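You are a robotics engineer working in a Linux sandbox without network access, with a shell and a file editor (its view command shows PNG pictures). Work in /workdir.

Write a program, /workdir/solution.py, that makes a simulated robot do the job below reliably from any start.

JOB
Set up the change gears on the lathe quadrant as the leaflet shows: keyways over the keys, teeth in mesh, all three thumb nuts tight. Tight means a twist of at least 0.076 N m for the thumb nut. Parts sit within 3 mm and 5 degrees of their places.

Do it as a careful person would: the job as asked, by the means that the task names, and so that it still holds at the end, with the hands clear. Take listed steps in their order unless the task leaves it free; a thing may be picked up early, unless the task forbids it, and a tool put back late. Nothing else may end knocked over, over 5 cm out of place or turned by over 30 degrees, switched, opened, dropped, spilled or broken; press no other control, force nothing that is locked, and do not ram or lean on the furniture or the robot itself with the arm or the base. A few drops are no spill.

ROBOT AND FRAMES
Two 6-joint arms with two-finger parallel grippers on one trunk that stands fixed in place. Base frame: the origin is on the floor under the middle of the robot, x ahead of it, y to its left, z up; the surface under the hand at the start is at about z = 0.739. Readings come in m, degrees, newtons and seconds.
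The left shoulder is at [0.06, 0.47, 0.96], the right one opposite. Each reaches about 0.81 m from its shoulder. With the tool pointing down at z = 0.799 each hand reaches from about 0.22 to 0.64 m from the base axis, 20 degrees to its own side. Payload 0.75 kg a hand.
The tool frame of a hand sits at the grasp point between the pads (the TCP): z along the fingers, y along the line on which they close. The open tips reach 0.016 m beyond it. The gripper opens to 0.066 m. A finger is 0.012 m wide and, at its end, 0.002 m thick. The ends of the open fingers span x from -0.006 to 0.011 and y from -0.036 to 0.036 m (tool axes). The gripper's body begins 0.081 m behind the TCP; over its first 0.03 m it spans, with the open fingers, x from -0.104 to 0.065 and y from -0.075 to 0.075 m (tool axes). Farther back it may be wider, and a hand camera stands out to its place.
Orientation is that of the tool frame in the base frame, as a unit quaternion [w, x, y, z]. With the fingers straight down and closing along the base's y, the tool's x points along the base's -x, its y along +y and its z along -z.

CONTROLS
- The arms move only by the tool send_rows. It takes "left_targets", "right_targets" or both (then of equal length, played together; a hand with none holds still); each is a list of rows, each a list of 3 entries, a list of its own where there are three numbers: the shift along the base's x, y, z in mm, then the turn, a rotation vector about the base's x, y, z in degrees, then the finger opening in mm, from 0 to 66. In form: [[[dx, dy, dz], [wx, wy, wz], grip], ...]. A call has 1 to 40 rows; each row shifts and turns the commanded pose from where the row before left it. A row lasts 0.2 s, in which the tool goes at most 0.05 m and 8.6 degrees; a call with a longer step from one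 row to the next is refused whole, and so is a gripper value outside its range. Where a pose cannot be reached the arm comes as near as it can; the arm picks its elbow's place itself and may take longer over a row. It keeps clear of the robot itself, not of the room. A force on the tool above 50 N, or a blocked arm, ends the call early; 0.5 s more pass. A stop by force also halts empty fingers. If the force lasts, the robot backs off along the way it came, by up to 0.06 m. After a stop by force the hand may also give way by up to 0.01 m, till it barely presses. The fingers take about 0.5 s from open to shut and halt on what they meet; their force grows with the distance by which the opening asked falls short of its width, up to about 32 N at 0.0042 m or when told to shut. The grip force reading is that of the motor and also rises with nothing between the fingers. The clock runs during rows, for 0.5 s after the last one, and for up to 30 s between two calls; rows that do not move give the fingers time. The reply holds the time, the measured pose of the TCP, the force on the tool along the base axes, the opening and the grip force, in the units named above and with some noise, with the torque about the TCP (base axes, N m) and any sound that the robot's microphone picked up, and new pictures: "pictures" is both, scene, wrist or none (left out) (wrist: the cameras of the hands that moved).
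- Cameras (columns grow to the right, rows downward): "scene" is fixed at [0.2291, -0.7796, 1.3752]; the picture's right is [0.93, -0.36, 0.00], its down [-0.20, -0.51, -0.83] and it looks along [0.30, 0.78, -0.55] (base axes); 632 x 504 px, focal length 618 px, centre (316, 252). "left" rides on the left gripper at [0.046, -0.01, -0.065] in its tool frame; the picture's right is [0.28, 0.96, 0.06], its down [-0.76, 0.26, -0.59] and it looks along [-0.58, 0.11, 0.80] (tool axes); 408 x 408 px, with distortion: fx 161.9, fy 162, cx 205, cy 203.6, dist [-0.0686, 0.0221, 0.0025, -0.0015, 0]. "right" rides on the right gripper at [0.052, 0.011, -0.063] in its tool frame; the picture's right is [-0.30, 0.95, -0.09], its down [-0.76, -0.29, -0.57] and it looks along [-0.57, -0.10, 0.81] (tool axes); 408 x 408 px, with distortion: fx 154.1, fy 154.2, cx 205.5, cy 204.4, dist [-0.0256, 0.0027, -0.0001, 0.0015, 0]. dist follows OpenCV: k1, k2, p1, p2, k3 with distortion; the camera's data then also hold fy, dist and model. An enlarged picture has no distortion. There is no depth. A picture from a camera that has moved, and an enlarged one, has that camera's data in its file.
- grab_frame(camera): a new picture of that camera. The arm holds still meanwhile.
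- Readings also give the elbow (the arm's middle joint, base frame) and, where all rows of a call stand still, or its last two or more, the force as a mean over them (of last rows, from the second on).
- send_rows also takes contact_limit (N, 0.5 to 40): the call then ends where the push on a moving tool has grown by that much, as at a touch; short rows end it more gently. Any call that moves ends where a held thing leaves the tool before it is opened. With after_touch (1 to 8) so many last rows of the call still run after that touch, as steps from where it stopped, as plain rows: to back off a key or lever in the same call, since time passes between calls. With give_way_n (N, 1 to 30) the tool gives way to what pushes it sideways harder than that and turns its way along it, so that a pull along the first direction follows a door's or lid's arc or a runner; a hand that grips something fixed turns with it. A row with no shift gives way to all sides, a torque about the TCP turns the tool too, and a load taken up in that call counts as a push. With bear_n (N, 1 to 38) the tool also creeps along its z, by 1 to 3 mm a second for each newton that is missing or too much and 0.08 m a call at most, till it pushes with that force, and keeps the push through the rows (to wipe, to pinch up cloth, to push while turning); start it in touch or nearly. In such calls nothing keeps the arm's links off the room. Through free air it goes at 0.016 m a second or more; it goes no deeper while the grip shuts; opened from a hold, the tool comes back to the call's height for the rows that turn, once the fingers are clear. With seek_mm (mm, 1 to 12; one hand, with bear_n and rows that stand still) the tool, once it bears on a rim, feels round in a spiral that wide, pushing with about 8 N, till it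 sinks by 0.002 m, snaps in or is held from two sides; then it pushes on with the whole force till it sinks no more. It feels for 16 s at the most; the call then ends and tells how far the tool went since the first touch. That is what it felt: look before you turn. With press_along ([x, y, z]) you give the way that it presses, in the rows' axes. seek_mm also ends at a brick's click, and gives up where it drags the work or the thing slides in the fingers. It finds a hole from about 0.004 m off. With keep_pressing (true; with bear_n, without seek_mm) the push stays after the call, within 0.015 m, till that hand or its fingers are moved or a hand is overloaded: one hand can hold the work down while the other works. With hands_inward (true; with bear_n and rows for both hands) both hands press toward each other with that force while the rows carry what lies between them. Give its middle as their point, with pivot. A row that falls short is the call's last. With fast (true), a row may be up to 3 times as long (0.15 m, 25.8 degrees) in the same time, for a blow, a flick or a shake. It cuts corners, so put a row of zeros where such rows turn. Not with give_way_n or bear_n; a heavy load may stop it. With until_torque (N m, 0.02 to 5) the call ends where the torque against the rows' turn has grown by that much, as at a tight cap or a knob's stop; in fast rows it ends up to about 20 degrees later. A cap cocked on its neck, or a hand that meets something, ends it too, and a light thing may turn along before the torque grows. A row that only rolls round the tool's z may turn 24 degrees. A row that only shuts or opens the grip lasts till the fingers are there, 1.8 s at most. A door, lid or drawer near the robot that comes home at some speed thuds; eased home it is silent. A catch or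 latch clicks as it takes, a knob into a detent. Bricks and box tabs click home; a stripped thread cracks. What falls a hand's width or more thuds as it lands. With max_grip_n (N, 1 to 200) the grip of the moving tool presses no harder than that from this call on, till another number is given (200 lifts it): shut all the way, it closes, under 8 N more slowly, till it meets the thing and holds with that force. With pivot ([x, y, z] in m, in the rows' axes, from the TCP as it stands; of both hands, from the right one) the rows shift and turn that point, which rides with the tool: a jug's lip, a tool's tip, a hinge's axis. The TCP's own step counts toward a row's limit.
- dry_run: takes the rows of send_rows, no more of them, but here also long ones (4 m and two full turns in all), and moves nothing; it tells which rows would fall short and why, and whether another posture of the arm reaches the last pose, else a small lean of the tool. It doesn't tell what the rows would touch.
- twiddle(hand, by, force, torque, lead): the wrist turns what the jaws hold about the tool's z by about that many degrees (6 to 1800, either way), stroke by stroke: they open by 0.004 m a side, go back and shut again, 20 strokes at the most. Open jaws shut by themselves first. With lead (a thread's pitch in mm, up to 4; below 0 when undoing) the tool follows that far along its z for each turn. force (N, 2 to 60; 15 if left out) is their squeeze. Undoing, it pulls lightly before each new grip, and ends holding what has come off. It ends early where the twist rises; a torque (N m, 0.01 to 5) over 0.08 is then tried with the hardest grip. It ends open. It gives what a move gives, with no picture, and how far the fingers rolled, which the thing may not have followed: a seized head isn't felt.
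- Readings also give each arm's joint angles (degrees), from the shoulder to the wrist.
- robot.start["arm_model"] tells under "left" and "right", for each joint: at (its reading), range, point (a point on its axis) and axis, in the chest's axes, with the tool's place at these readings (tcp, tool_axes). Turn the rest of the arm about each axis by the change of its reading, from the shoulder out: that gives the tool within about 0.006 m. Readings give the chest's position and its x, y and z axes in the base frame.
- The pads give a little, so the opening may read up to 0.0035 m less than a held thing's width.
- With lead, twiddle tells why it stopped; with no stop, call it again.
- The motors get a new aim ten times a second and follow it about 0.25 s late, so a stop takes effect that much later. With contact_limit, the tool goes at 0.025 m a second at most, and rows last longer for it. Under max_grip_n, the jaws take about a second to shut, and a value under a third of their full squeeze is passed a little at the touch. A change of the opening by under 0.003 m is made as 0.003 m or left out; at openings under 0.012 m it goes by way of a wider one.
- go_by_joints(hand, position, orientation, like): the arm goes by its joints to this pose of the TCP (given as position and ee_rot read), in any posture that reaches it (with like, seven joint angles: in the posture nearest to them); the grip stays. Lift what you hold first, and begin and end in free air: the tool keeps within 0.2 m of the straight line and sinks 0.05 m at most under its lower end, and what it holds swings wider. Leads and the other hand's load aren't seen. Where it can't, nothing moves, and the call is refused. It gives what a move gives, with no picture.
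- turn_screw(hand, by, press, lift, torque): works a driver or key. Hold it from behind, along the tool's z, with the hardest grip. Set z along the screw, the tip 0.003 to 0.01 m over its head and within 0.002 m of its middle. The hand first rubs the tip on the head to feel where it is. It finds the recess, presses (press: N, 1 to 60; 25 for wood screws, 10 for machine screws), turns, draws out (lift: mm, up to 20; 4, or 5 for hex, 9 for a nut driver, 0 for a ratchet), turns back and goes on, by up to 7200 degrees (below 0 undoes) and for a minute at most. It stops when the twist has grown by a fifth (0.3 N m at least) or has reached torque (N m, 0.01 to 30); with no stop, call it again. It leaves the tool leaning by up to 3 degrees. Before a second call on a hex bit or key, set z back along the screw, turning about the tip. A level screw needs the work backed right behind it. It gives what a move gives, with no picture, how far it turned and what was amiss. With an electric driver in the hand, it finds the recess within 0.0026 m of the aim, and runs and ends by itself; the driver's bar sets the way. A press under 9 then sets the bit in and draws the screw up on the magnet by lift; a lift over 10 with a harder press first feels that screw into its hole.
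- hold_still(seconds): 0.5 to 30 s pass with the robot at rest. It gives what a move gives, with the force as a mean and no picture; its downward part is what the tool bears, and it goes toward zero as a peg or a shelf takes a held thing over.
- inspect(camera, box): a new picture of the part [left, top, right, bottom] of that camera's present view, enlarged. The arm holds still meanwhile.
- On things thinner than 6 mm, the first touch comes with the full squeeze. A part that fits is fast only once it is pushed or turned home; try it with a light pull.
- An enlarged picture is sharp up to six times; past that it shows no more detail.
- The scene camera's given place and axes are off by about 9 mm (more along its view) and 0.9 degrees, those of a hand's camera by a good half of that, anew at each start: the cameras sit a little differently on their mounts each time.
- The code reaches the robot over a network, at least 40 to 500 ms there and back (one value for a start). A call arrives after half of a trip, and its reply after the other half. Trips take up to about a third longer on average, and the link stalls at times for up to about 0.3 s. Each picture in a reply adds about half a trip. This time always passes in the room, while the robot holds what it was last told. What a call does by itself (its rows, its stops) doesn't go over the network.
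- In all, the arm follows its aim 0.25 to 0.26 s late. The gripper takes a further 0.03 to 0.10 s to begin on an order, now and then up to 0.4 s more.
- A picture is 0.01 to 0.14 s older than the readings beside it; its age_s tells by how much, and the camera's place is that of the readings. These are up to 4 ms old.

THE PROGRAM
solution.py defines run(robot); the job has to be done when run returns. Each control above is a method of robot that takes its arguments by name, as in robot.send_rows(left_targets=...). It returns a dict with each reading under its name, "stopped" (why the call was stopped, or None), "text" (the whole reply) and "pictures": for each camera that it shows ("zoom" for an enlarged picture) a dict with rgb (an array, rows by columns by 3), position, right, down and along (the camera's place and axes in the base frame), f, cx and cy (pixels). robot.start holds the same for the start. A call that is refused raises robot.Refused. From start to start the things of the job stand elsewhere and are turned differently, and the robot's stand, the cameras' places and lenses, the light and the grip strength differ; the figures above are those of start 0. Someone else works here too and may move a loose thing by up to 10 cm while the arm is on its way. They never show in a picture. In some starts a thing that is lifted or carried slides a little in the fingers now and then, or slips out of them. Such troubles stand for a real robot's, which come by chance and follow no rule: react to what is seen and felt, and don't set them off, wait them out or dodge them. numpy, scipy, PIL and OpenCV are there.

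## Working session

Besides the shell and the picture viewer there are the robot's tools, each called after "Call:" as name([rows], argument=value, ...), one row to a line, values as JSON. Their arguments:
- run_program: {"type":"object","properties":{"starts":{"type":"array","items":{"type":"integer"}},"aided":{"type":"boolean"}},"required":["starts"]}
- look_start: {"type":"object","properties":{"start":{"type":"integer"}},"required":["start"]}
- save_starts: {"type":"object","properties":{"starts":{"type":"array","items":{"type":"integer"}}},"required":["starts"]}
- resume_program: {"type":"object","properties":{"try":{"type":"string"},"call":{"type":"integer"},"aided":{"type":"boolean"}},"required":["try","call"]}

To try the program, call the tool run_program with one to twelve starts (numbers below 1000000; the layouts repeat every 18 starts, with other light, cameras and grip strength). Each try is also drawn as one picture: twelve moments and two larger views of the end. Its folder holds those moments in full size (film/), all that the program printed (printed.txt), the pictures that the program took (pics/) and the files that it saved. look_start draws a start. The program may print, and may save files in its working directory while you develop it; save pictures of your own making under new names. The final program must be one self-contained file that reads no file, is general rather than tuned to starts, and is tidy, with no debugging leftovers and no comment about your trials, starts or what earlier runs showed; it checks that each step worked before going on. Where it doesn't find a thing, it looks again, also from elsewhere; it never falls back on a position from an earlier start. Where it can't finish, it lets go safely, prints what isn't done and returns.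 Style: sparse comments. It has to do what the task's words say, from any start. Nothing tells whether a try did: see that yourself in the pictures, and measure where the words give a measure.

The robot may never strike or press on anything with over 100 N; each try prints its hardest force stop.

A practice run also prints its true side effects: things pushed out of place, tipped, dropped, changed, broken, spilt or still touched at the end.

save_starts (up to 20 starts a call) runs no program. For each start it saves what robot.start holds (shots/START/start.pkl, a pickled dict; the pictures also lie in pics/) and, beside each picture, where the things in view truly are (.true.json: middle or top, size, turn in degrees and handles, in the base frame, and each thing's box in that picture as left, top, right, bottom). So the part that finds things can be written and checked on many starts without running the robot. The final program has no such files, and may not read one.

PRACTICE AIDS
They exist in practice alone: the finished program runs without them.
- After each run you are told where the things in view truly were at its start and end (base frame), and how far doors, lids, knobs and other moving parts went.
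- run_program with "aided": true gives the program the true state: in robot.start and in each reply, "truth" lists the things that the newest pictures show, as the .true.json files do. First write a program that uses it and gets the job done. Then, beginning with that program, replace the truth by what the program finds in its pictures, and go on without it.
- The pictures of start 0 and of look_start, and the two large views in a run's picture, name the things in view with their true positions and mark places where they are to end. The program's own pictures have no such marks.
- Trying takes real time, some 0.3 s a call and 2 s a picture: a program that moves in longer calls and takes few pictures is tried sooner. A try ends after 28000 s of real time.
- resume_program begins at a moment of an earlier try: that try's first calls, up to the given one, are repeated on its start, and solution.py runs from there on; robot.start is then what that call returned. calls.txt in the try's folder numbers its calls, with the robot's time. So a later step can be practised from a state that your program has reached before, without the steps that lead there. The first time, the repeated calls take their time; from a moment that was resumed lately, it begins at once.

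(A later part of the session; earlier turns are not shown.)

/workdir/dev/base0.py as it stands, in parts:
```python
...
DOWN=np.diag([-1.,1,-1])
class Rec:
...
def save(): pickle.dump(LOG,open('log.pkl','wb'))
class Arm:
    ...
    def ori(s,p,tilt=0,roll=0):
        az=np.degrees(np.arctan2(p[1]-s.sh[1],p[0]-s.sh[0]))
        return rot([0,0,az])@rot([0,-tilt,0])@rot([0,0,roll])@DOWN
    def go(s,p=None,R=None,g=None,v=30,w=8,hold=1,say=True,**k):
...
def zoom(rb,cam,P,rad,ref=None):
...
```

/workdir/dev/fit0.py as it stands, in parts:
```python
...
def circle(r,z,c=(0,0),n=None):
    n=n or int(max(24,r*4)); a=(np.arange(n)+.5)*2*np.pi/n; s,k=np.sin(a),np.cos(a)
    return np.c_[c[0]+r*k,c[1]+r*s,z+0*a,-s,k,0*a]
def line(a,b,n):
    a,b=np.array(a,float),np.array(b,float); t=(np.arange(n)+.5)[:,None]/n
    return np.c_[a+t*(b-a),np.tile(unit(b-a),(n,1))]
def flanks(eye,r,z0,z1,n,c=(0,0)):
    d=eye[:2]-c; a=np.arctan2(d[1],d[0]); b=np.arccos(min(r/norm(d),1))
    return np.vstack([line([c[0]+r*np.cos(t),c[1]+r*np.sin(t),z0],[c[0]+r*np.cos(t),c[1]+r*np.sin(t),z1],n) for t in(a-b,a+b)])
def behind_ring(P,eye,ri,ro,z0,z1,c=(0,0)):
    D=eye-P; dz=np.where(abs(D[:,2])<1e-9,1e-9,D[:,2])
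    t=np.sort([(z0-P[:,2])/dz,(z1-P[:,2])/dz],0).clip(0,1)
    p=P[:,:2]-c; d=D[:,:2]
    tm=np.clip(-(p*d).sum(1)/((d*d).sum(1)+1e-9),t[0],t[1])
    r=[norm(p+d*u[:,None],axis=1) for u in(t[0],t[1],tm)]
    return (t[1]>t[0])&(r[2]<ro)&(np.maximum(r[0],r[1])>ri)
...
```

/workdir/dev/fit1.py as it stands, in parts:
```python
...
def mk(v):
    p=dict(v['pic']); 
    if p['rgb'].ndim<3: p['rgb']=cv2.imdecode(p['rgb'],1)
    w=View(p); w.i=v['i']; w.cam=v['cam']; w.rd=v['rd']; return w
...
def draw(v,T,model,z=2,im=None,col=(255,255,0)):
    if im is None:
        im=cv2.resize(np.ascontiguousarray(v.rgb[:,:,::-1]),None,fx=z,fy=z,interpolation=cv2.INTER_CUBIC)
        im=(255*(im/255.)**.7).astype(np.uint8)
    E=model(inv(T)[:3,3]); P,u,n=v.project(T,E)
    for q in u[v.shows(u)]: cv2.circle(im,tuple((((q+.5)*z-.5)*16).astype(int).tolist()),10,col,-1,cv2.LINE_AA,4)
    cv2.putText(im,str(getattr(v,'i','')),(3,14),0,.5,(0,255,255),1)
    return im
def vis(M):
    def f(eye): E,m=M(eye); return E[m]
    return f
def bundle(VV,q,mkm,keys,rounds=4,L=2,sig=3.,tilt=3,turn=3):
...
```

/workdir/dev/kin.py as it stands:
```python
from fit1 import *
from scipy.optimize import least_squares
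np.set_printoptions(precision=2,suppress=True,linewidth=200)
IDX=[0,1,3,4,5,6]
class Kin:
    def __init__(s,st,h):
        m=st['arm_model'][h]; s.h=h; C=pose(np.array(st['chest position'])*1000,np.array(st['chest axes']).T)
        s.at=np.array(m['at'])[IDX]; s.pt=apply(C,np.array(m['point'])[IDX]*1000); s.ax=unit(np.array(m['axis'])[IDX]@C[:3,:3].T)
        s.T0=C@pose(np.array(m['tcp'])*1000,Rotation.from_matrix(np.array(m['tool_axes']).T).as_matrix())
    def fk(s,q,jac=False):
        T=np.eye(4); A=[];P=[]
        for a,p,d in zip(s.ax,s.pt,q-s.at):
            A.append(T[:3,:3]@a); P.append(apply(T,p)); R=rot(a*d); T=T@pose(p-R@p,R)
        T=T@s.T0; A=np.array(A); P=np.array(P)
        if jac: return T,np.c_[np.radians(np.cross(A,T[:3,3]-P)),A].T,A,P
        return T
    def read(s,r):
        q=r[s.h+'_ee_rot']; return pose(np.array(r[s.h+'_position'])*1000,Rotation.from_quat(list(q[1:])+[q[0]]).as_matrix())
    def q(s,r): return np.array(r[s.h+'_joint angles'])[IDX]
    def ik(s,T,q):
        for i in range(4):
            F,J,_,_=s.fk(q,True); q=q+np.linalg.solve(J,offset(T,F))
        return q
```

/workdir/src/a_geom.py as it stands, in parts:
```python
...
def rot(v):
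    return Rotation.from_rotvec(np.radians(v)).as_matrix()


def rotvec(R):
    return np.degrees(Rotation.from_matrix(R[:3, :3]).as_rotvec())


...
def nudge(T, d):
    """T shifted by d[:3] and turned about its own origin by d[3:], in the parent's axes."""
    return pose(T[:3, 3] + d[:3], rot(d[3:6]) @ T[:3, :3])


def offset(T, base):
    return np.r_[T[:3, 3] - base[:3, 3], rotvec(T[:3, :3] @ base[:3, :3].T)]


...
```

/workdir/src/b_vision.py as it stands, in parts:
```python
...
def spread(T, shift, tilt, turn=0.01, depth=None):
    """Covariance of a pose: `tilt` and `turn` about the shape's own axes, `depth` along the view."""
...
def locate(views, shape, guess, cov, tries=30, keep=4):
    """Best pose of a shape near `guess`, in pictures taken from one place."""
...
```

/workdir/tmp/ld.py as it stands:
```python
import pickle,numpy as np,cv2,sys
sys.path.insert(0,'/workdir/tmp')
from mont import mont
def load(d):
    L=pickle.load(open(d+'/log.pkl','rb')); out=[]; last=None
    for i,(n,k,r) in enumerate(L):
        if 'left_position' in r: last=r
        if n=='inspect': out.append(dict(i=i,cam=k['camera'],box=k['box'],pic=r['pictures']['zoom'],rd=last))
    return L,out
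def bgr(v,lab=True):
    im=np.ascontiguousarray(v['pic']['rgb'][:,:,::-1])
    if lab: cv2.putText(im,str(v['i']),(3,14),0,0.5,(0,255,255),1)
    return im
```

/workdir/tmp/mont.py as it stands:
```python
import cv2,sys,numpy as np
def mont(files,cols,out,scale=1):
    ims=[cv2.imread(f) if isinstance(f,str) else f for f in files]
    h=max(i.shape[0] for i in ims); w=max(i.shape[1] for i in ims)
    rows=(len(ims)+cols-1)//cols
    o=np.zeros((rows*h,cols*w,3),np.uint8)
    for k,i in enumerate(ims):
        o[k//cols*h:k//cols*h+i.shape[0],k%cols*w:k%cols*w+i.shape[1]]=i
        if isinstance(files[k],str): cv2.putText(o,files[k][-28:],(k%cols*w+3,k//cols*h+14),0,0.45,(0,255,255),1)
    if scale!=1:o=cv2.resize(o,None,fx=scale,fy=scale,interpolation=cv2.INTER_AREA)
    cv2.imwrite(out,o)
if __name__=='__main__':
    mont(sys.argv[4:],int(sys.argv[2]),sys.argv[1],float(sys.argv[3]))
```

```bash
cd /workdir
cd dev; cat > fitp.py <<'EOF'
from kin import *
st,DD=pickle.load(open('/workdir/tmp/d007.pkl','rb'))
CAL={'left':([2.15,0.2,0.21,-5.31,-1.91,1.33],[1.82,-1.77,-1.31,-0.33,-0.05,0]),'right':([0.17,0.18,-0.31,-0.65,0.99,-1.89],[1.95,-4.23,5.64,0.07,0.58,0.04])}
KK={h:Kin(st,h) for h in CAL}; MM={}
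_,D=pickle.load(open('/workdir/tmp/qposes.pkl','rb'))
for h in CAL:
    Ms=[inv(KK[h].read(x[5]))@x[2] for x in D if x[1]==h]; MM[h]=nudge(Ms[0],np.mean([offset(m,Ms[0]) for m in Ms],0))
def truecam(v):
    K=KK[v.cam]; return K.fk(K.ik(v.T@inv(MM[v.cam]),K.q(v.rd))+CAL[v.cam][0])@nudge(MM[v.cam],np.array(CAL[v.cam][1]))
def poly(pts,n): return np.vstack([line(a,b,n) for a,b in zip(pts,pts[1:])])
def bush(q):
    def m(eye):
        E=[circle(q['rt'],23.5,n=48),circle(q['R'],q['zc'],n=48),circle(q['rc'],23.5,n=36),circle(q['r'],q['zi'],n=36),flanks(eye,q['R'],4,22,16),circle(11,q['f0'],n=60),circle(11,q['f1'],n=60),circle(q['fr'],q['f2'],n=60)]
        for s in(-1,1): E+=[line([q['k'],s*q['w'],3],[q['k'],s*q['w'],q['k1']],14),line([q['k'],s*q['w'],q['k1']],[q['kt'],s*q['w2'],q['k2']],4),line([8,s*q['w2'],q['k2']],[q['kt'],s*q['w2'],q['k2']],3)]
        E+=[line([q['kt'],-q['w2'],q['k2']],[q['kt'],q['w2'],q['k2']],3)]
        E=np.vstack(E); P=E[:,:3]
        return E,~(behind_ring(P,eye,q['r']+.1,q['R']-.1,0,22.3)|behind_ring(P,eye,5.4,10.9,.5,q['f1']-.1))
    return m
def nut(q):
    def m(eye):
        E=np.vstack([circle(q['rt'],14,n=60),circle(12,q['zc'],n=60),circle(q['rc'],14,n=32),circle(q['r'],q['zi'],n=32),flanks(eye,12,5,13,8),circle(12,q['z0'],n=60)]); P=E[:,:3]
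        return E,~behind_ring(P,eye,q['r']+.1,11.85,q['z0']+.1,q['zc']-.2)
    return m
def keyway(q,H):
    return poly([[q['rc'],q['w'],H],[q['k'],q['w'],H],[q['k'],-q['w'],H],[q['rc'],-q['w'],H]],6)
def spacer(q):
    def m(eye):
        H=10
        E=np.vstack([circle(q['rt'],H,n=60),circle(13,q['zc'],n=60),circle(q['rc'],H,n=48)[2:-2],circle(q['r'],q['zi'],n=48)[2:-2],flanks(eye,13,1,9,8),circle(13,q['z0'],n=60),keyway(q,H)]); P=E[:,:3]
        return E,~behind_ring(P,eye,q['r']+.1,12.85,q['z0']+.1,min(q['zi'],q['zc'])-.2)
    return m
def gear(N):
  def g(q):
    R=.75*(N+2); H=10
    t=[line([R-q['root'],s*q['w0'],q['zt']],[R-q['tin'],s*q['w1'],q['zt']],3) for s in(-1,1)]+[line([R,0,q['zb']],[R,0,q['zt']],3)]
    t=np.vstack(t); TT=np.vstack([np.c_[t[:,:3]@M.T,t[:,3:]@M.T] for M in [rot((q['ph%d'%N]+k*360/N)*Z) for k in range(N)]])
    def m(eye):
        E=np.vstack([TT,circle(q['hub'],H,n=60),circle(q['rc'],H,n=48)[2:-2],circle(q['r'],q['zi'],n=48)[2:-2],keyway(q,H)]); P=E[:,:3]
        return E,~behind_ring(P,eye,q['r']+.1,R-1,0,q['zi']-.2)
    return m
  return g
if __name__=='__main__':
  T=st['truth']; lv=[178,181,184,187,190,193,196,199,202,205,208,211]; rv=list(range(389,423,3))
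  obj=[t for t in T if t['centre'][1]>.1 and 'board' not in t['name']]+[t for t in T if t['centre'][1]<-.1 and 'board' not in t['name']]
  by={}
  for k,i in enumerate(lv+rv):
    v=mk([d for d in DD if d['i']==i][0]); t=obj[k//2]; v.C=truecam(v); v.t=t
    v.Q=inv(v.C)@pose([t['centre'][0]*1000,t['centre'][1]*1000,t['foot_top_z'][0]*1000],rot(t['yaw']*Z)); v.Q[:3,3]/=1.055; v.G=v.Q; by.setdefault(t['name'],[]).append(v)
  gq=dict(root=3.4,w0=1.2,w1=.3,tin=0,zt=9.6,zb=2.5,hub=13,rc=9.3,r=8.3,zi=9,w=2.4,k=10.7)
  ims=[]
  for name,M,q in [('keyed bush',bush,dict(rt=7.1,R=8,zc=22.6,rc=5.9,r=5.3,zi=22.9,f0=.3,f1=2.2,fr=10.5,f2=2.7,k=10,w=2,k1=20.5,kt=10,w2=.8,k2=23)),('thumb nut',nut,dict(rt=11,zc=13,rc=4.8,r=4.2,zi=13.4,z0=4)),('gear spacer',spacer,dict(rt=12.3,zc=9.3,rc=9.5,r=8.3,zi=8.8,z0=.6,w=2.4,k=10.7))]+[(n,gear(N),{**gq,'ph%d'%N:0}) for n,N in(('small steel gear',26),('small brass gear',28),('large fibre gear',34),('large iron gear',36))]:
    VV=by[name]
    if 'gear' in name.split()[-1]:
        k=list(q)[-1]; N=int(k[2:]); ph=np.arange(0,360/N,1.)
        sc=[np.mean([locate([v],vis(M({**q,k:p})),v.G,spread(v.G,1,.15,.05),3,1).score for v in VV]) for p in ph]; q[k]=ph[np.argmax(sc)]
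    for v in VV: v.Q=locate([v],vis(M(q)),v.G,spread(v.G,1,.15,.5),10,3).T
    print(name); bundle(VV,q,M,list(q),3,5,.5,.15,.4); bundle(VV,q,M,list(q),3,2,.5,.15,.4)
    for v in VV:
        O=v.Q.copy(); O[:3,3]*=1.055; O=v.C@O; print('   ',O[:3,3],rotvec(O),v.t['yaw'],round(v.sc,2))
    ims+=[draw(v,v.Q,vis(M(q)),1.5) for v in (VV[-2:] if name=='keyed bush' else VV[-1:] if 'iron' not in name and 'brass' not in name else [])]
  mont(ims,3,'/workdir/tmp/a.png')
EOF
python3 fitp.py
```

```text
keyed bush
0.385 0.456 0.577 {'rt': 7.51, 'R': 7.99, 'zc': 22.85, 'rc': 5.58, 'r': 5.08, 'zi': 22.88, 'f0': 0.32, 'f1': 2.26, 'fr': 10.62, 'f2': 3.17, 'k': 9.53, 'w': 1.95, 'k1': 20.65, 'kt': 9.64, 'w2': 1.02, 'k2': 22.56}
0.622 0.623 0.623 {'rt': 7.49, 'R': 7.99, 'zc': 22.87, 'rc': 5.59, 'r': 5.08, 'zi': 22.9, 'f0': 0.34, 'f1': 2.28, 'fr': 10.6, 'f2': 3.16, 'k': 9.56, 'w': 1.96, 'k1': 20.69, 'kt': 9.67, 'w2': 1.02, 'k2': 22.56}
    [624.54 422.9  747.67] [ -0.18  -0.05 -93.9 ] -94.0 0.69
    [624.41 423.52 752.17] [  0.     0.02 -93.98] -94.0 0.21
    [439.11 304.34 749.12] [-0.03  0.14 59.88] 60.0 0.71
    [439.21 304.15 749.55] [ 0.03  0.09 59.89] 60.0 0.7
    [467.97 250.31 749.37] [  0.15   0.15 174.64] 175.0 0.72
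    [468.02 250.41 749.6 ] [  0.14   0.03 174.84] 175.0 0.71
thumb nut
0.424 0.664 0.703 {'rt': 11.49, 'zc': 13.42, 'rc': 4.81, 'r': 4.32, 'zi': 13.42, 'z0': 3.51}
0.727 0.735 0.735 {'rt': 11.52, 'zc': 13.43, 'rc': 4.84, 'r': 4.33, 'zi': 13.44, 'z0': 3.37}
    [ 459.75 -278.98  751.2 ] [  -0.01   -0.   -136.  ] -136.0 0.72
    [ 459.98 -278.84  751.45] [   0.02   -0.02 -136.  ] -136.0 0.74
    [ 625.53 -218.68  739.28] [  0.01  -0.02 -31.  ] -31.0 0.72
    [ 625.81 -218.7   738.97] [  0.02   0.01 -31.  ] -31.0 0.76
    [ 469.58 -202.15  739.2 ] [ -0.01  -0.01 -59.  ] -59.0 0.72
    [ 470.03 -202.05  739.15] [  0.02  -0.01 -59.  ] -59.0 0.75
gear spacer
0.442 0.539 0.696 {'rt': 12.54, 'zc': 9.4, 'rc': 8.77, 'r': 8.08, 'zi': 9.25, 'z0': 0.35, 'w': 2.24, 'k': 9.94}
0.726 0.734 0.734 {'rt': 12.51, 'zc': 9.44, 'rc': 8.81, 'r': 8.08, 'zi': 9.28, 'z0': 0.4, 'w': 2.26, 'k': 9.95}
    [540.54 327.31 756.28] [  0.11   0.04 179.86] 180.0 0.67
    [540.53 327.69 756.29] [  0.05   0.06 179.85] 180.0 0.73
    [ 539.81 -351.5   759.23] [  -0.03   -0.02 -176.12] -176.0 0.74
    [ 540.46 -351.67  759.34] [   0.02    0.02 -176.11] -176.0 0.8
small steel gear
0.413 0.555 0.671 {'root': 3.43, 'w0': 0.73, 'w1': 0.29, 'tin': 0.0, 'zt': 9.53, 'zb': 2.5, 'hub': 12.85, 'rc': 8.77, 'r': 8.06, 'zi': 9.26, 'w': 2.22, 'k': 9.9, 'ph26': 0.13}
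0.681 0.682 0.682 {'root': 3.43, 'w0': 0.71, 'w1': 0.3, 'tin': 0.0, 'zt': 9.51, 'zb': 2.5, 'hub': 12.82, 'rc': 8.8, 'r': 8.07, 'zi': 9.26, 'w': 2.22, 'k': 9.92, 'ph26': 0.05}
    [ 616.91 -296.31  759.15] [ -0.02  -0.   -99.84] -100.0 0.64
    [ 617.4  -296.36  759.25] [  0.02  -0.05 -99.78] -100.0 0.72
small brass gear
0.371 0.465 0.522 {'root': 3.48, 'w0': 0.9, 'w1': 0.26, 'tin': 0.01, 'zt': 9.31, 'zb': 2.5, 'hub': 12.62, 'rc': 8.74, 'r': 8.08, 'zi': 9.09, 'w': 2.23, 'k': 10.01, 'ph28': 12.23}
0.615 0.667 0.671 {'root': 3.5, 'w0': 0.71, 'w1': 0.29, 'tin': 0.01, 'zt': 9.51, 'zb': 2.5, 'hub': 12.53, 'rc': 8.82, 'r': 8.1, 'zi': 9.2, 'w': 2.26, 'k': 9.97, 'ph28': 12.56}
    [621.67 376.83 755.55] [ -0.09   0.04 -93.23] -93.0 0.63
    [621.24 377.01 755.25] [ -0.07   0.01 -93.39] -93.0 0.71
large fibre gear
0.467 0.567 0.631 {'root': 3.41, 'w0': 1.18, 'w1': 0.32, 'tin': -0.01, 'zt': 9.27, 'zb': 2.5, 'hub': 12.97, 'rc': 8.71, 'r': 8.05, 'zi': 9.35, 'w': 2.21, 'k': 9.98, 'ph34': 9.38}
0.575 0.638 0.648 {'root': 3.41, 'w0': 1.16, 'w1': 0.22, 'tin': 0.02, 'zt': 9.11, 'zb': 2.5, 'hub': 12.99, 'rc': 8.8, 'r': 8.04, 'zi': 9.43, 'w': 2.22, 'k': 9.94, 'ph34': 9.2}
    [620.12 276.54 756.34] [  0.01  -0.01 -58.24] -58.0 0.61
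    [620.39 276.15 756.1 ] [  0.     0.02 -58.28] -58.0 0.68
large iron gear
0.414 0.609 0.634 {'root': 3.46, 'w0': 0.72, 'w1': 0.26, 'tin': 0.01, 'zt': 9.67, 'zb': 2.5, 'hub': 13.01, 'rc': 8.82, 'r': 8.1, 'zi': 9.35, 'w': 2.2, 'k': 9.93, 'ph36': 0.35}
0.643 0.645 0.647 {'root': 3.46, 'w0': 0.7, 'w1': 0.28, 'tin': 0.0, 'zt': 9.64, 'zb': 2.5, 'hub': 12.99, 'rc': 8.84, 'r': 8.04, 'zi': 9.46, 'w': 2.2, 'k': 9.93, 'ph36': 0.49}
    [ 623.4  -396.37  759.1 ] [  0.07  -0.02 122.45] 123.0 0.6
    [ 623.63 -396.69  759.19] [ -0.03   0.02 122.5 ] 123.0 0.7
```

View /workdir/tmp/a.png

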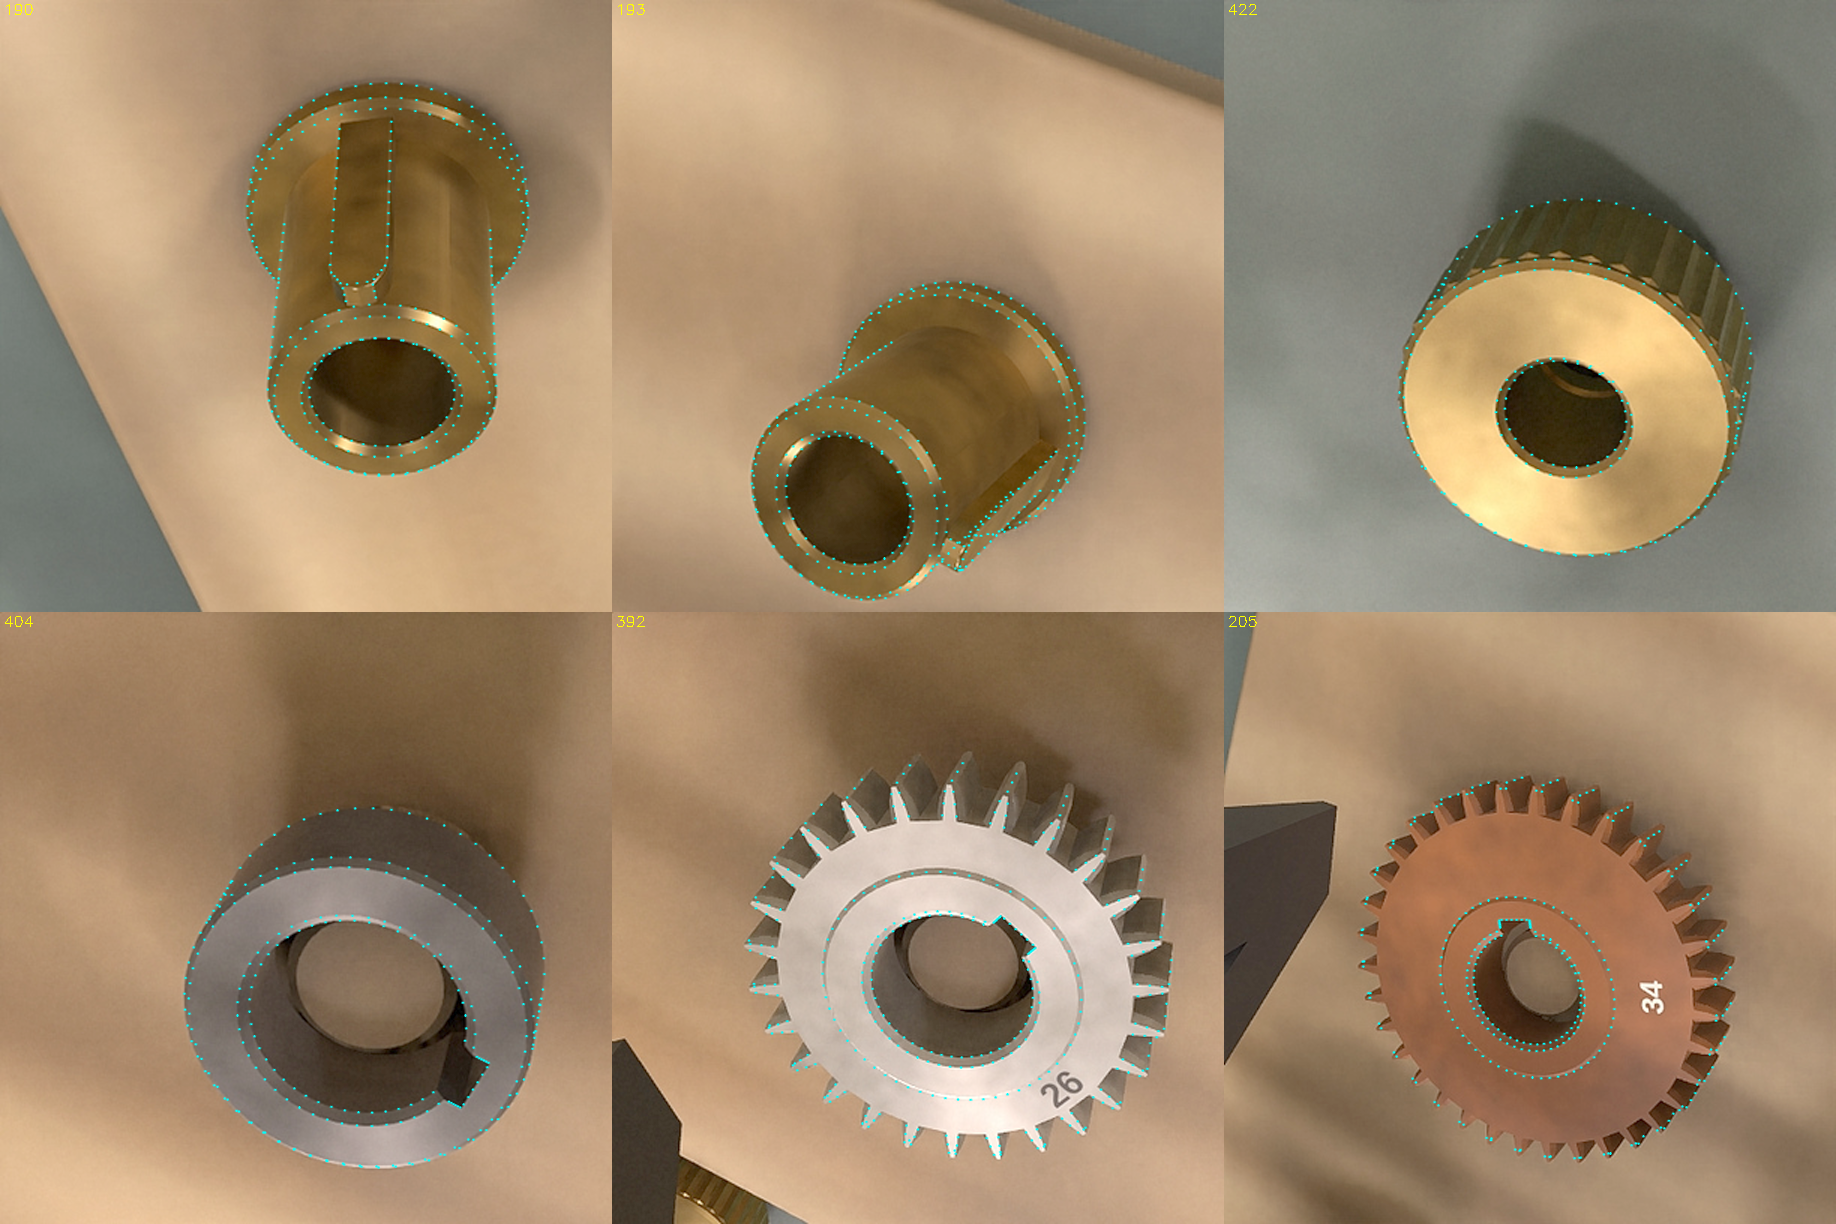

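```bash
cd /workdir; cat dev/base0.py > solution.py; cat >> solution.py <<'EOF'
def run(robot):
    rb=Rec(robot); L=Arm(rb,'left'); R=Arm(rb,'right')
    rng=np.random.default_rng(0)
    try:
        for A,sg in ((R,-1),(L,1)):
            p=[330,330*sg,900]
            A.go(p,A.ori(p,0,-100*sg))
            for g in (66,40,16):
                A.go(g=g,hold=3); rb.inspect(camera=A.h,box=[0,0,408,408]); zoom(rb,A.h,A.pose()[0]+A.pose()[1]@[0,0,12],g/2+14)
            A.go([330,300*sg,860],A.ori([330,300*sg]),g=66)
            for i in range(12):
                A.go([330,300*sg,860]+rng.uniform(-40,40,3),rot(rng.uniform(-8,8,3))@A.ori([330,300*sg]),v=10,w=3)
            A.go([300,500*sg,1050],A.ori([300,500*sg]))
        r=rb.grab_frame(camera='scene')
        for x in (0,190,380):
            for y in (100,300): rb.inspect(camera='scene',box=[x,y,x+252,y+202])
        if abs(robot.start['left_position'][0]-.395)<.001:
            p=[560,100,960]; L.go(p,rot([0,0,-15])@rot([0,-30,0])@DOWN,pictures='wrist')
            for y,z in ((-50,920),(-150,920),(150,855),(50,855),(-50,855),(-150,855)):
                zoom(rb,'left',[790+(z-871)*.45,y,z],50)
    finally: save()
EOF
cd dev; sed -i 's/+\[line(\[R,0,q\[.zb.\]\],\[R,0,q\[.zt.\]\],3)\]//; s/root=3.4,w0=1.2/root=3.45,w0=.7/; s/rc=9.3,r=8.3,zi=9,w=2.4,k=10.7/rc=8.8,r=8.08,zi=9.28,w=2.23,k=9.94/' fitp.py; python3 fitp.py | tail -20 | grep -v "^0.[0-9]* 0.[0-9]* 0.[0-9]* {.*" ; python3 fitp.py | tail -20 | grep -o "'zt.: [0-9.]*\|'ph.*" | tr '\n' ' '
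```

```text
small steel gear
    [ 616.87 -296.32  759.1 ] [ -0.02  -0.01 -99.76] -100.0 0.68
    [ 617.36 -296.22  758.94] [  0.03  -0.03 -99.71] -100.0 0.8
small brass gear
    [621.58 376.82 755.55] [ -0.1    0.02 -92.97] -93.0 0.64
    [621.22 376.9  755.32] [ -0.05   0.01 -93.12] -93.0 0.73
large fibre gear
    [620.41 276.44 756.08] [ -0.07   0.08 -58.21] -58.0 0.64
    [620.51 276.34 755.81] [ -0.06   0.03 -58.33] -58.0 0.73
large iron gear
    [ 623.62 -396.36  758.87] [  0.06  -0.02 122.42] 123.0 0.62
    [ 623.62 -396.59  759.03] [ -0.02   0.02 122.47] 123.0 0.74
'zt': 9.68 'ph26': -0.09} 'zt': 9.6 'ph26': -0.04} 'zt': 9.7 'ph28': 12.12} 'zt': 9.6 'ph28': 12.32} 'zt': 9.7 'ph34': 10.01} 'zt': 9.67 'ph34': 10.05} 'zt': 9.68 'ph36': 0.39} 'zt': 9.64 'ph36': 0.51} 
```

Call:
run_program(starts=[0,3,12], aided=true)

```text
start 0: the program ran to its end; ended at 102 s after 62 calls; force stops 0; side effects: none; picture: runs/008_start0/film.png
truly, at the start (base frame, m): lathe quadrant middle [0.55, 0.023, 0.765], turned -81.0 degrees; keyed bush middle [0.62, 0.425, 0.763], turned -94.0 degrees; keyed bush middle [0.436, 0.304, 0.763], turned 60.0 degrees; keyed bush middle [0.465, 0.25, 0.763], turned 175.0 degrees; small steel gear middle [0.619, -0.295, 0.764], turned -100.0 degrees; large iron gear middle [0.626, -0.396, 0.764], turned 123.0 degrees; small brass gear middle [0.617, 0.378, 0.764], turned -93.0 degrees; large fibre gear middle [0.617, 0.278, 0.764], turned -58.0 degrees; gear spacer middle [0.537, 0.328, 0.764], turned 180.0 degrees; gear spacer middle [0.542, -0.351, 0.764], turned -176.0 degrees; thumb nut middle [0.462, -0.278, 0.758], turned -136.0 degrees; thumb nut middle [0.627, -0.218, 0.746], turned -31.0 degrees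; thumb nut middle [0.471, -0.201, 0.746], turned -59.0 degrees; gear parts board middle [0.547, 0.328, 0.751], turned -90.0 degrees; gear parts board middle [0.552, -0.35, 0.751], turned -86.0 degrees
truly, at the end (base frame, m): lathe quadrant middle [0.55, 0.023, 0.765], turned -81.0 degrees; keyed bush middle [0.436, 0.304, 0.763], turned 60.0 degrees; small steel gear middle [0.619, -0.295, 0.764], turned -100.0 degrees; large iron gear middle [0.626, -0.396, 0.764], turned 123.0 degrees; small brass gear middle [0.617, 0.378, 0.764], turned -93.0 degrees; large fibre gear middle [0.617, 0.278, 0.764], turned -58.0 degrees; gear spacer middle [0.542, -0.351, 0.764], turned -176.0 degrees; thumb nut middle [0.462, -0.278, 0.758], turned -136.0 degrees; thumb nut middle [0.627, -0.218, 0.746], turned -31.0 degrees; thumb nut middle [0.471, -0.201, 0.746], turned -59.0 degrees; gear leaflet middle [0.833, -0.003, 0.871], turned -87.0 degrees; gear parts board middle [0.547, 0.328, 0.751], turned -90.0 degrees; brown postal box left front ear middle [0.277, -0.762, 0.74], turned to 0.0 degrees (shut 90.0, open 0.0); brown postal box left side middle [0.369, -0.757, 0.74], turned to 0.0 degrees (shut 90.0, open 0.0); gear parts board middle [0.552, -0.35, 0.751], turned -86.0 degrees; brown postal box left back ear middle [0.459, -0.753, 0.74], turned to 0.0 degrees (shut 90.0, open 0.0)
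truly, parts that move: brown postal box left back ear turns from 90 (shut) to 0 (open) degrees: 0 at the start, 0 to 0 on the way, 0 at the end; brown postal box left front ear turns from 90 (shut) to 0 (open) degrees: 0 at the start, 0 to 0 on the way, 0 at the end; brown postal box left side turns from 90 (shut) to 0 (open) degrees: 0 at the start, 0 to 0 on the way, 0 at the end

start 3: the program ran to its end; ended at 85 s after 55 calls; force stops 0; side effects: none; picture: runs/008_start3/film.png
truly, at the start (base frame, m): lathe quadrant middle [0.511, -0.031, 0.774], turned -91.0 degrees; keyed bush middle [0.458, 0.154, 0.773], turned -144.0 degrees; keyed bush middle [0.606, 0.355, 0.773], turned -15.0 degrees; keyed bush middle [0.425, 0.206, 0.773], turned -87.0 degrees; small steel gear middle [0.622, -0.291, 0.774], turned -6.0 degrees; large iron gear middle [0.578, 0.221, 0.774], turned 92.0 degrees; small brass gear middle [0.568, 0.324, 0.774], turned 37.0 degrees; large fibre gear middle [0.629, -0.394, 0.774], turned -50.0 degrees; gear spacer middle [0.491, 0.265, 0.774], turned -175.0 degrees; gear spacer middle [0.543, -0.348, 0.774], turned -176.0 degrees; thumb nut middle [0.484, -0.281, 0.768], turned -150.0 degrees; thumb nut middle [0.542, -0.428, 0.768], turned -150.0 degrees; thumb nut middle [0.394, -0.421, 0.761], turned -88.0 degrees; gear parts board middle [0.501, 0.266, 0.761], turned -85.0 degrees; gear parts board middle [0.554, -0.347, 0.761], turned -86.0 degrees
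truly, at the end (base frame, m): lathe quadrant middle [0.511, -0.031, 0.774], turned -91.0 degrees; keyed bush middle [0.458, 0.154, 0.773], turned -144.0 degrees; keyed bush middle [0.606, 0.355, 0.773], turned -15.0 degrees; keyed bush middle [0.425, 0.206, 0.773], turned -87.0 degrees; small steel gear middle [0.622, -0.291, 0.774], turned -6.0 degrees; large iron gear middle [0.578, 0.221, 0.774], turned 92.0 degrees; small brass gear middle [0.568, 0.324, 0.774], turned 37.0 degrees; large fibre gear middle [0.629, -0.394, 0.774], turned -50.0 degrees; gear spacer middle [0.491, 0.265, 0.774], turned -175.0 degrees; thumb nut middle [0.484, -0.281, 0.768], turned -150.0 degrees; thumb nut middle [0.394, -0.421, 0.761], turned -88.0 degrees; brown postal box left side middle [0.333, -0.774, 0.75], turned to 0.0 degrees (shut 90.0, open 0.0); brown postal box left front ear middle [0.241, -0.775, 0.75], turned to 0.0 degrees (shut 90.0, open 0.0); gear parts board middle [0.554, -0.347, 0.761], turned -86.0 degrees; gear parts board middle [0.501, 0.266, 0.761], turned -85.0 degrees; brown postal box left back ear middle [0.423, -0.773, 0.75], turned to 0.0 degrees (shut 90.0, open 0.0)
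truly, parts that move: brown postal box left side turns from 90 (shut) to 0 (open) degrees: 0 at the start, 0 to 0 on the way, 0 at the end; brown postal box left front ear turns from 90 (shut) to 0 (open) degrees: 0 at the start, 0 to 0 on the way, 0 at the end; brown postal box left back ear turns from 90 (shut) to 0 (open) degrees: 0 at the start, 0 to 0 on the way, 0 at the end

start 12: the program ran to its end; ended at 101 s after 55 calls; force stops 0; side effects: none; picture: runs/008_start12/film.png
truly, at the start (base frame, m): lathe quadrant middle [0.56, -0.066, 0.757], turned -82.0 degrees; keyed bush middle [0.47, 0.257, 0.756], turned 134.0 degrees; keyed bush middle [0.438, 0.045, 0.743], turned -23.0 degrees; keyed bush middle [0.42, 0.189, 0.756], turned 12.0 degrees; small steel gear middle [0.673, -0.343, 0.757], turned 151.0 degrees; large iron gear middle [0.675, -0.446, 0.757], turned -39.0 degrees; small brass gear middle [0.607, 0.263, 0.757], turned 58.0 degrees; large fibre gear middle [0.586, 0.161, 0.757], turned -71.0 degrees; gear spacer middle [0.515, 0.228, 0.757], turned -68.0 degrees; gear spacer middle [0.591, -0.396, 0.757], turned 56.0 degrees; thumb nut middle [0.51, -0.346, 0.751], turned -157.0 degrees; thumb nut middle [0.44, -0.177, 0.738], turned -153.0 degrees; thumb nut middle [0.439, -0.344, 0.743], turned -112.0 degrees; gear parts board middle [0.602, -0.396, 0.743], turned -89.0 degrees; gear parts board middle [0.526, 0.226, 0.743], turned -101.0 degrees
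truly, at the end (base frame, m): lathe quadrant middle [0.56, -0.066, 0.757], turned -82.0 degrees; keyed bush middle [0.438, 0.045, 0.743], turned -23.0 degrees; keyed bush middle [0.42, 0.189, 0.756], turned 12.0 degrees; small steel gear middle [0.673, -0.343, 0.757], turned 151.0 degrees; large iron gear middle [0.675, -0.446, 0.757], turned -39.0 degrees; small brass gear middle [0.607, 0.263, 0.757], turned 58.0 degrees; large fibre gear middle [0.586, 0.161, 0.757], turned -71.0 degrees; gear spacer middle [0.515, 0.228, 0.757], turned -68.0 degrees; gear spacer middle [0.591, -0.396, 0.757], turned 56.0 degrees; thumb nut middle [0.51, -0.346, 0.751], turned -157.0 degrees; thumb nut middle [0.44, -0.177, 0.738], turned -153.0 degrees; thumb nut middle [0.439, -0.344, 0.743], turned -112.0 degrees; gear parts board middle [0.602, -0.396, 0.743], turned -89.0 degrees
```

```bash
cd /workdir; ls -l --time-style=full-iso runs/008*/out.txt runs/008*/solution.py; python3 -c "
import sys; sys.path.insert(0,'tmp')
from ld import *
L,V=load('runs/008_start0')
mont([bgr(v) for v in V[-6:]],3,'tmp/a.png',1)
"
```

```text
-rw-r--r-- 1 agent agent 5611 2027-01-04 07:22:59.283095415 +0000 runs/008_start0/out.txt
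-rw-r--r-- 1 agent agent 3753 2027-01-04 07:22:05.122786855 +0000 runs/008_start0/solution.py
-rw-r--r-- 1 agent agent 5470 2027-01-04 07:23:00.301994586 +0000 runs/008_start12/out.txt
-rw-r--r-- 1 agent agent 3753 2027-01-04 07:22:11.573683851 +0000 runs/008_start12/solution.py
-rw-r--r-- 1 agent agent 5504 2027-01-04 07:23:01.904564631 +0000 runs/008_start3/out.txt
-rw-r--r-- 1 agent agent 3753 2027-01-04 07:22:18.292677580 +0000 runs/008_start3/solution.py
```

View /workdir/tmp/a.png

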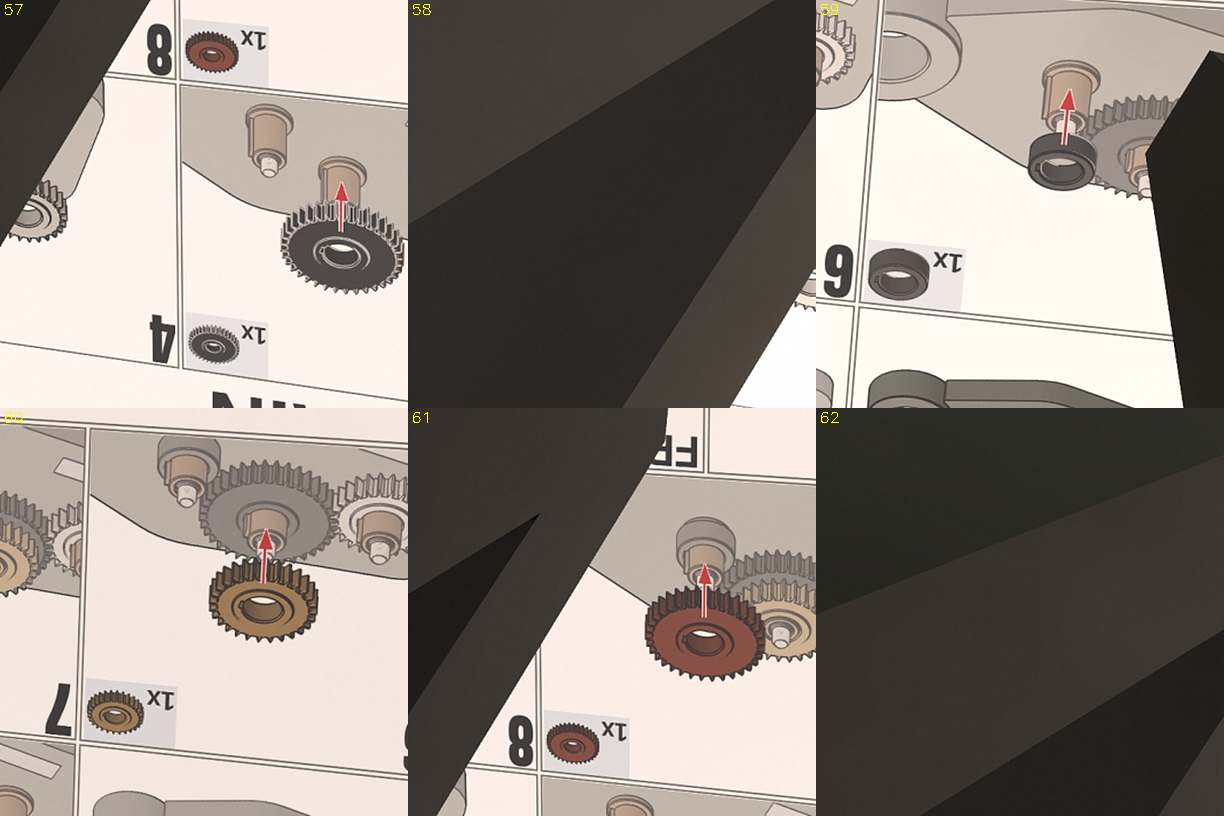

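```bash
cd /workdir/dev; cat > an3.py <<'EOF'
from kin import *
for d in ['007_start0','008_start0','008_start3','008_start12']:
    L=pickle.load(open(f'/workdir/runs/{d}/log.pkl','rb')); st=L[0][2]
    for h in ['left','right']:
        K=Kin(st,h); C=K.read(st); qp=K.q(st); E=[];D=[];QQ=[]
        for n,k,r in L[1:]:
            if h+'_targets' in k and n=='send_rows':
                for row in k[h+'_targets']: C=nudge(C,np.r_[row[0],row[1]])
                q=K.q(r); qc=K.ik(C,q); E.append(qc-q); D.append(q-qp); qp=q; QQ.append(q)
        E=np.array(E);D=np.array(D)
        up=[E[D[:,j]>1,j] for j in range(6)]; dn=[E[D[:,j]<-1,j] for j in range(6)]
        f=lambda a:np.array([np.median(x) for x in a]); m=lambda a:np.array([1.48*np.median(abs(x-np.median(x))) for x in a])
        print(d,h[0],'up',f(up),'dn',f(dn),'mad',(m(up)+m(dn))/2)
EOF
python3 an3.py; cd ..; python3 -c "
import sys; sys.path.insert(0,'tmp')
from ld import *
L,V=load('runs/008_start3')
mont([(255*(bgr(v)/255.)**.6).astype(np.uint8) for v in [V[i] for i in (1,2,3,5,7,8,9,11)]],4,'tmp/a.png',1)
"
```

```text
007_start0 l up [-0.12  0.6  -0.34 -0.97  0.54 -0.6 ] dn [ 0.15 -1.18 -1.77  1.14 -0.62 -0.05] mad [0.38 0.89 1.06 1.68 1.14 1.29]
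007_start0 r up [ 0.04 -0.35  0.97 -0.77 -0.91  0.76] dn [-0.08 -1.44  0.18 -1.02 -1.18  0.1 ] mad [0.42 1.12 1.01 0.4  1.28 0.72]
008_start0 l up [ 0.77  1.3   0.22 -0.82 -0.41  1.3 ] dn [ 0.11  0.26 -1.08 -1.02 -0.53  0.64] mad [0.3  0.3  0.16 0.27 0.28 0.59]
008_start0 r up [ 0.79  1.26  0.35 -0.9  -0.76  1.55] dn [ 0.12 -0.   -0.33 -1.39 -1.26  0.56] mad [0.16 0.2  0.24 0.15 0.24 0.54]
008_start3 l up [ 0.95  1.2   0.41 -1.21 -0.79  1.94] dn [ 0.3   0.23 -0.81 -1.61 -0.83  0.96] mad [0.17 0.16 0.19 0.24 0.22 0.46]
008_start3 r up [ 0.84  1.19  0.14 -1.24 -0.53  1.5 ] dn [ 0.32 -0.03 -0.78 -1.41 -0.75  1.16] mad [0.18 0.21 0.32 0.21 0.44 0.32]
008_start12 l up [ 1.01  1.46  0.44 -1.3  -1.28  2.23] dn [ 0.28  0.46 -0.81 -1.56 -1.42  1.01] mad [0.1  0.21 0.32 0.31 0.34 0.26]
008_start12 r up [ 0.83  1.22 -0.12 -0.91 -0.19  1.49] dn [ 0.25 -0.04 -0.99 -1.08 -0.47  0.94] mad [0.11 0.2  0.14 0.3  0.28 0.35]
```

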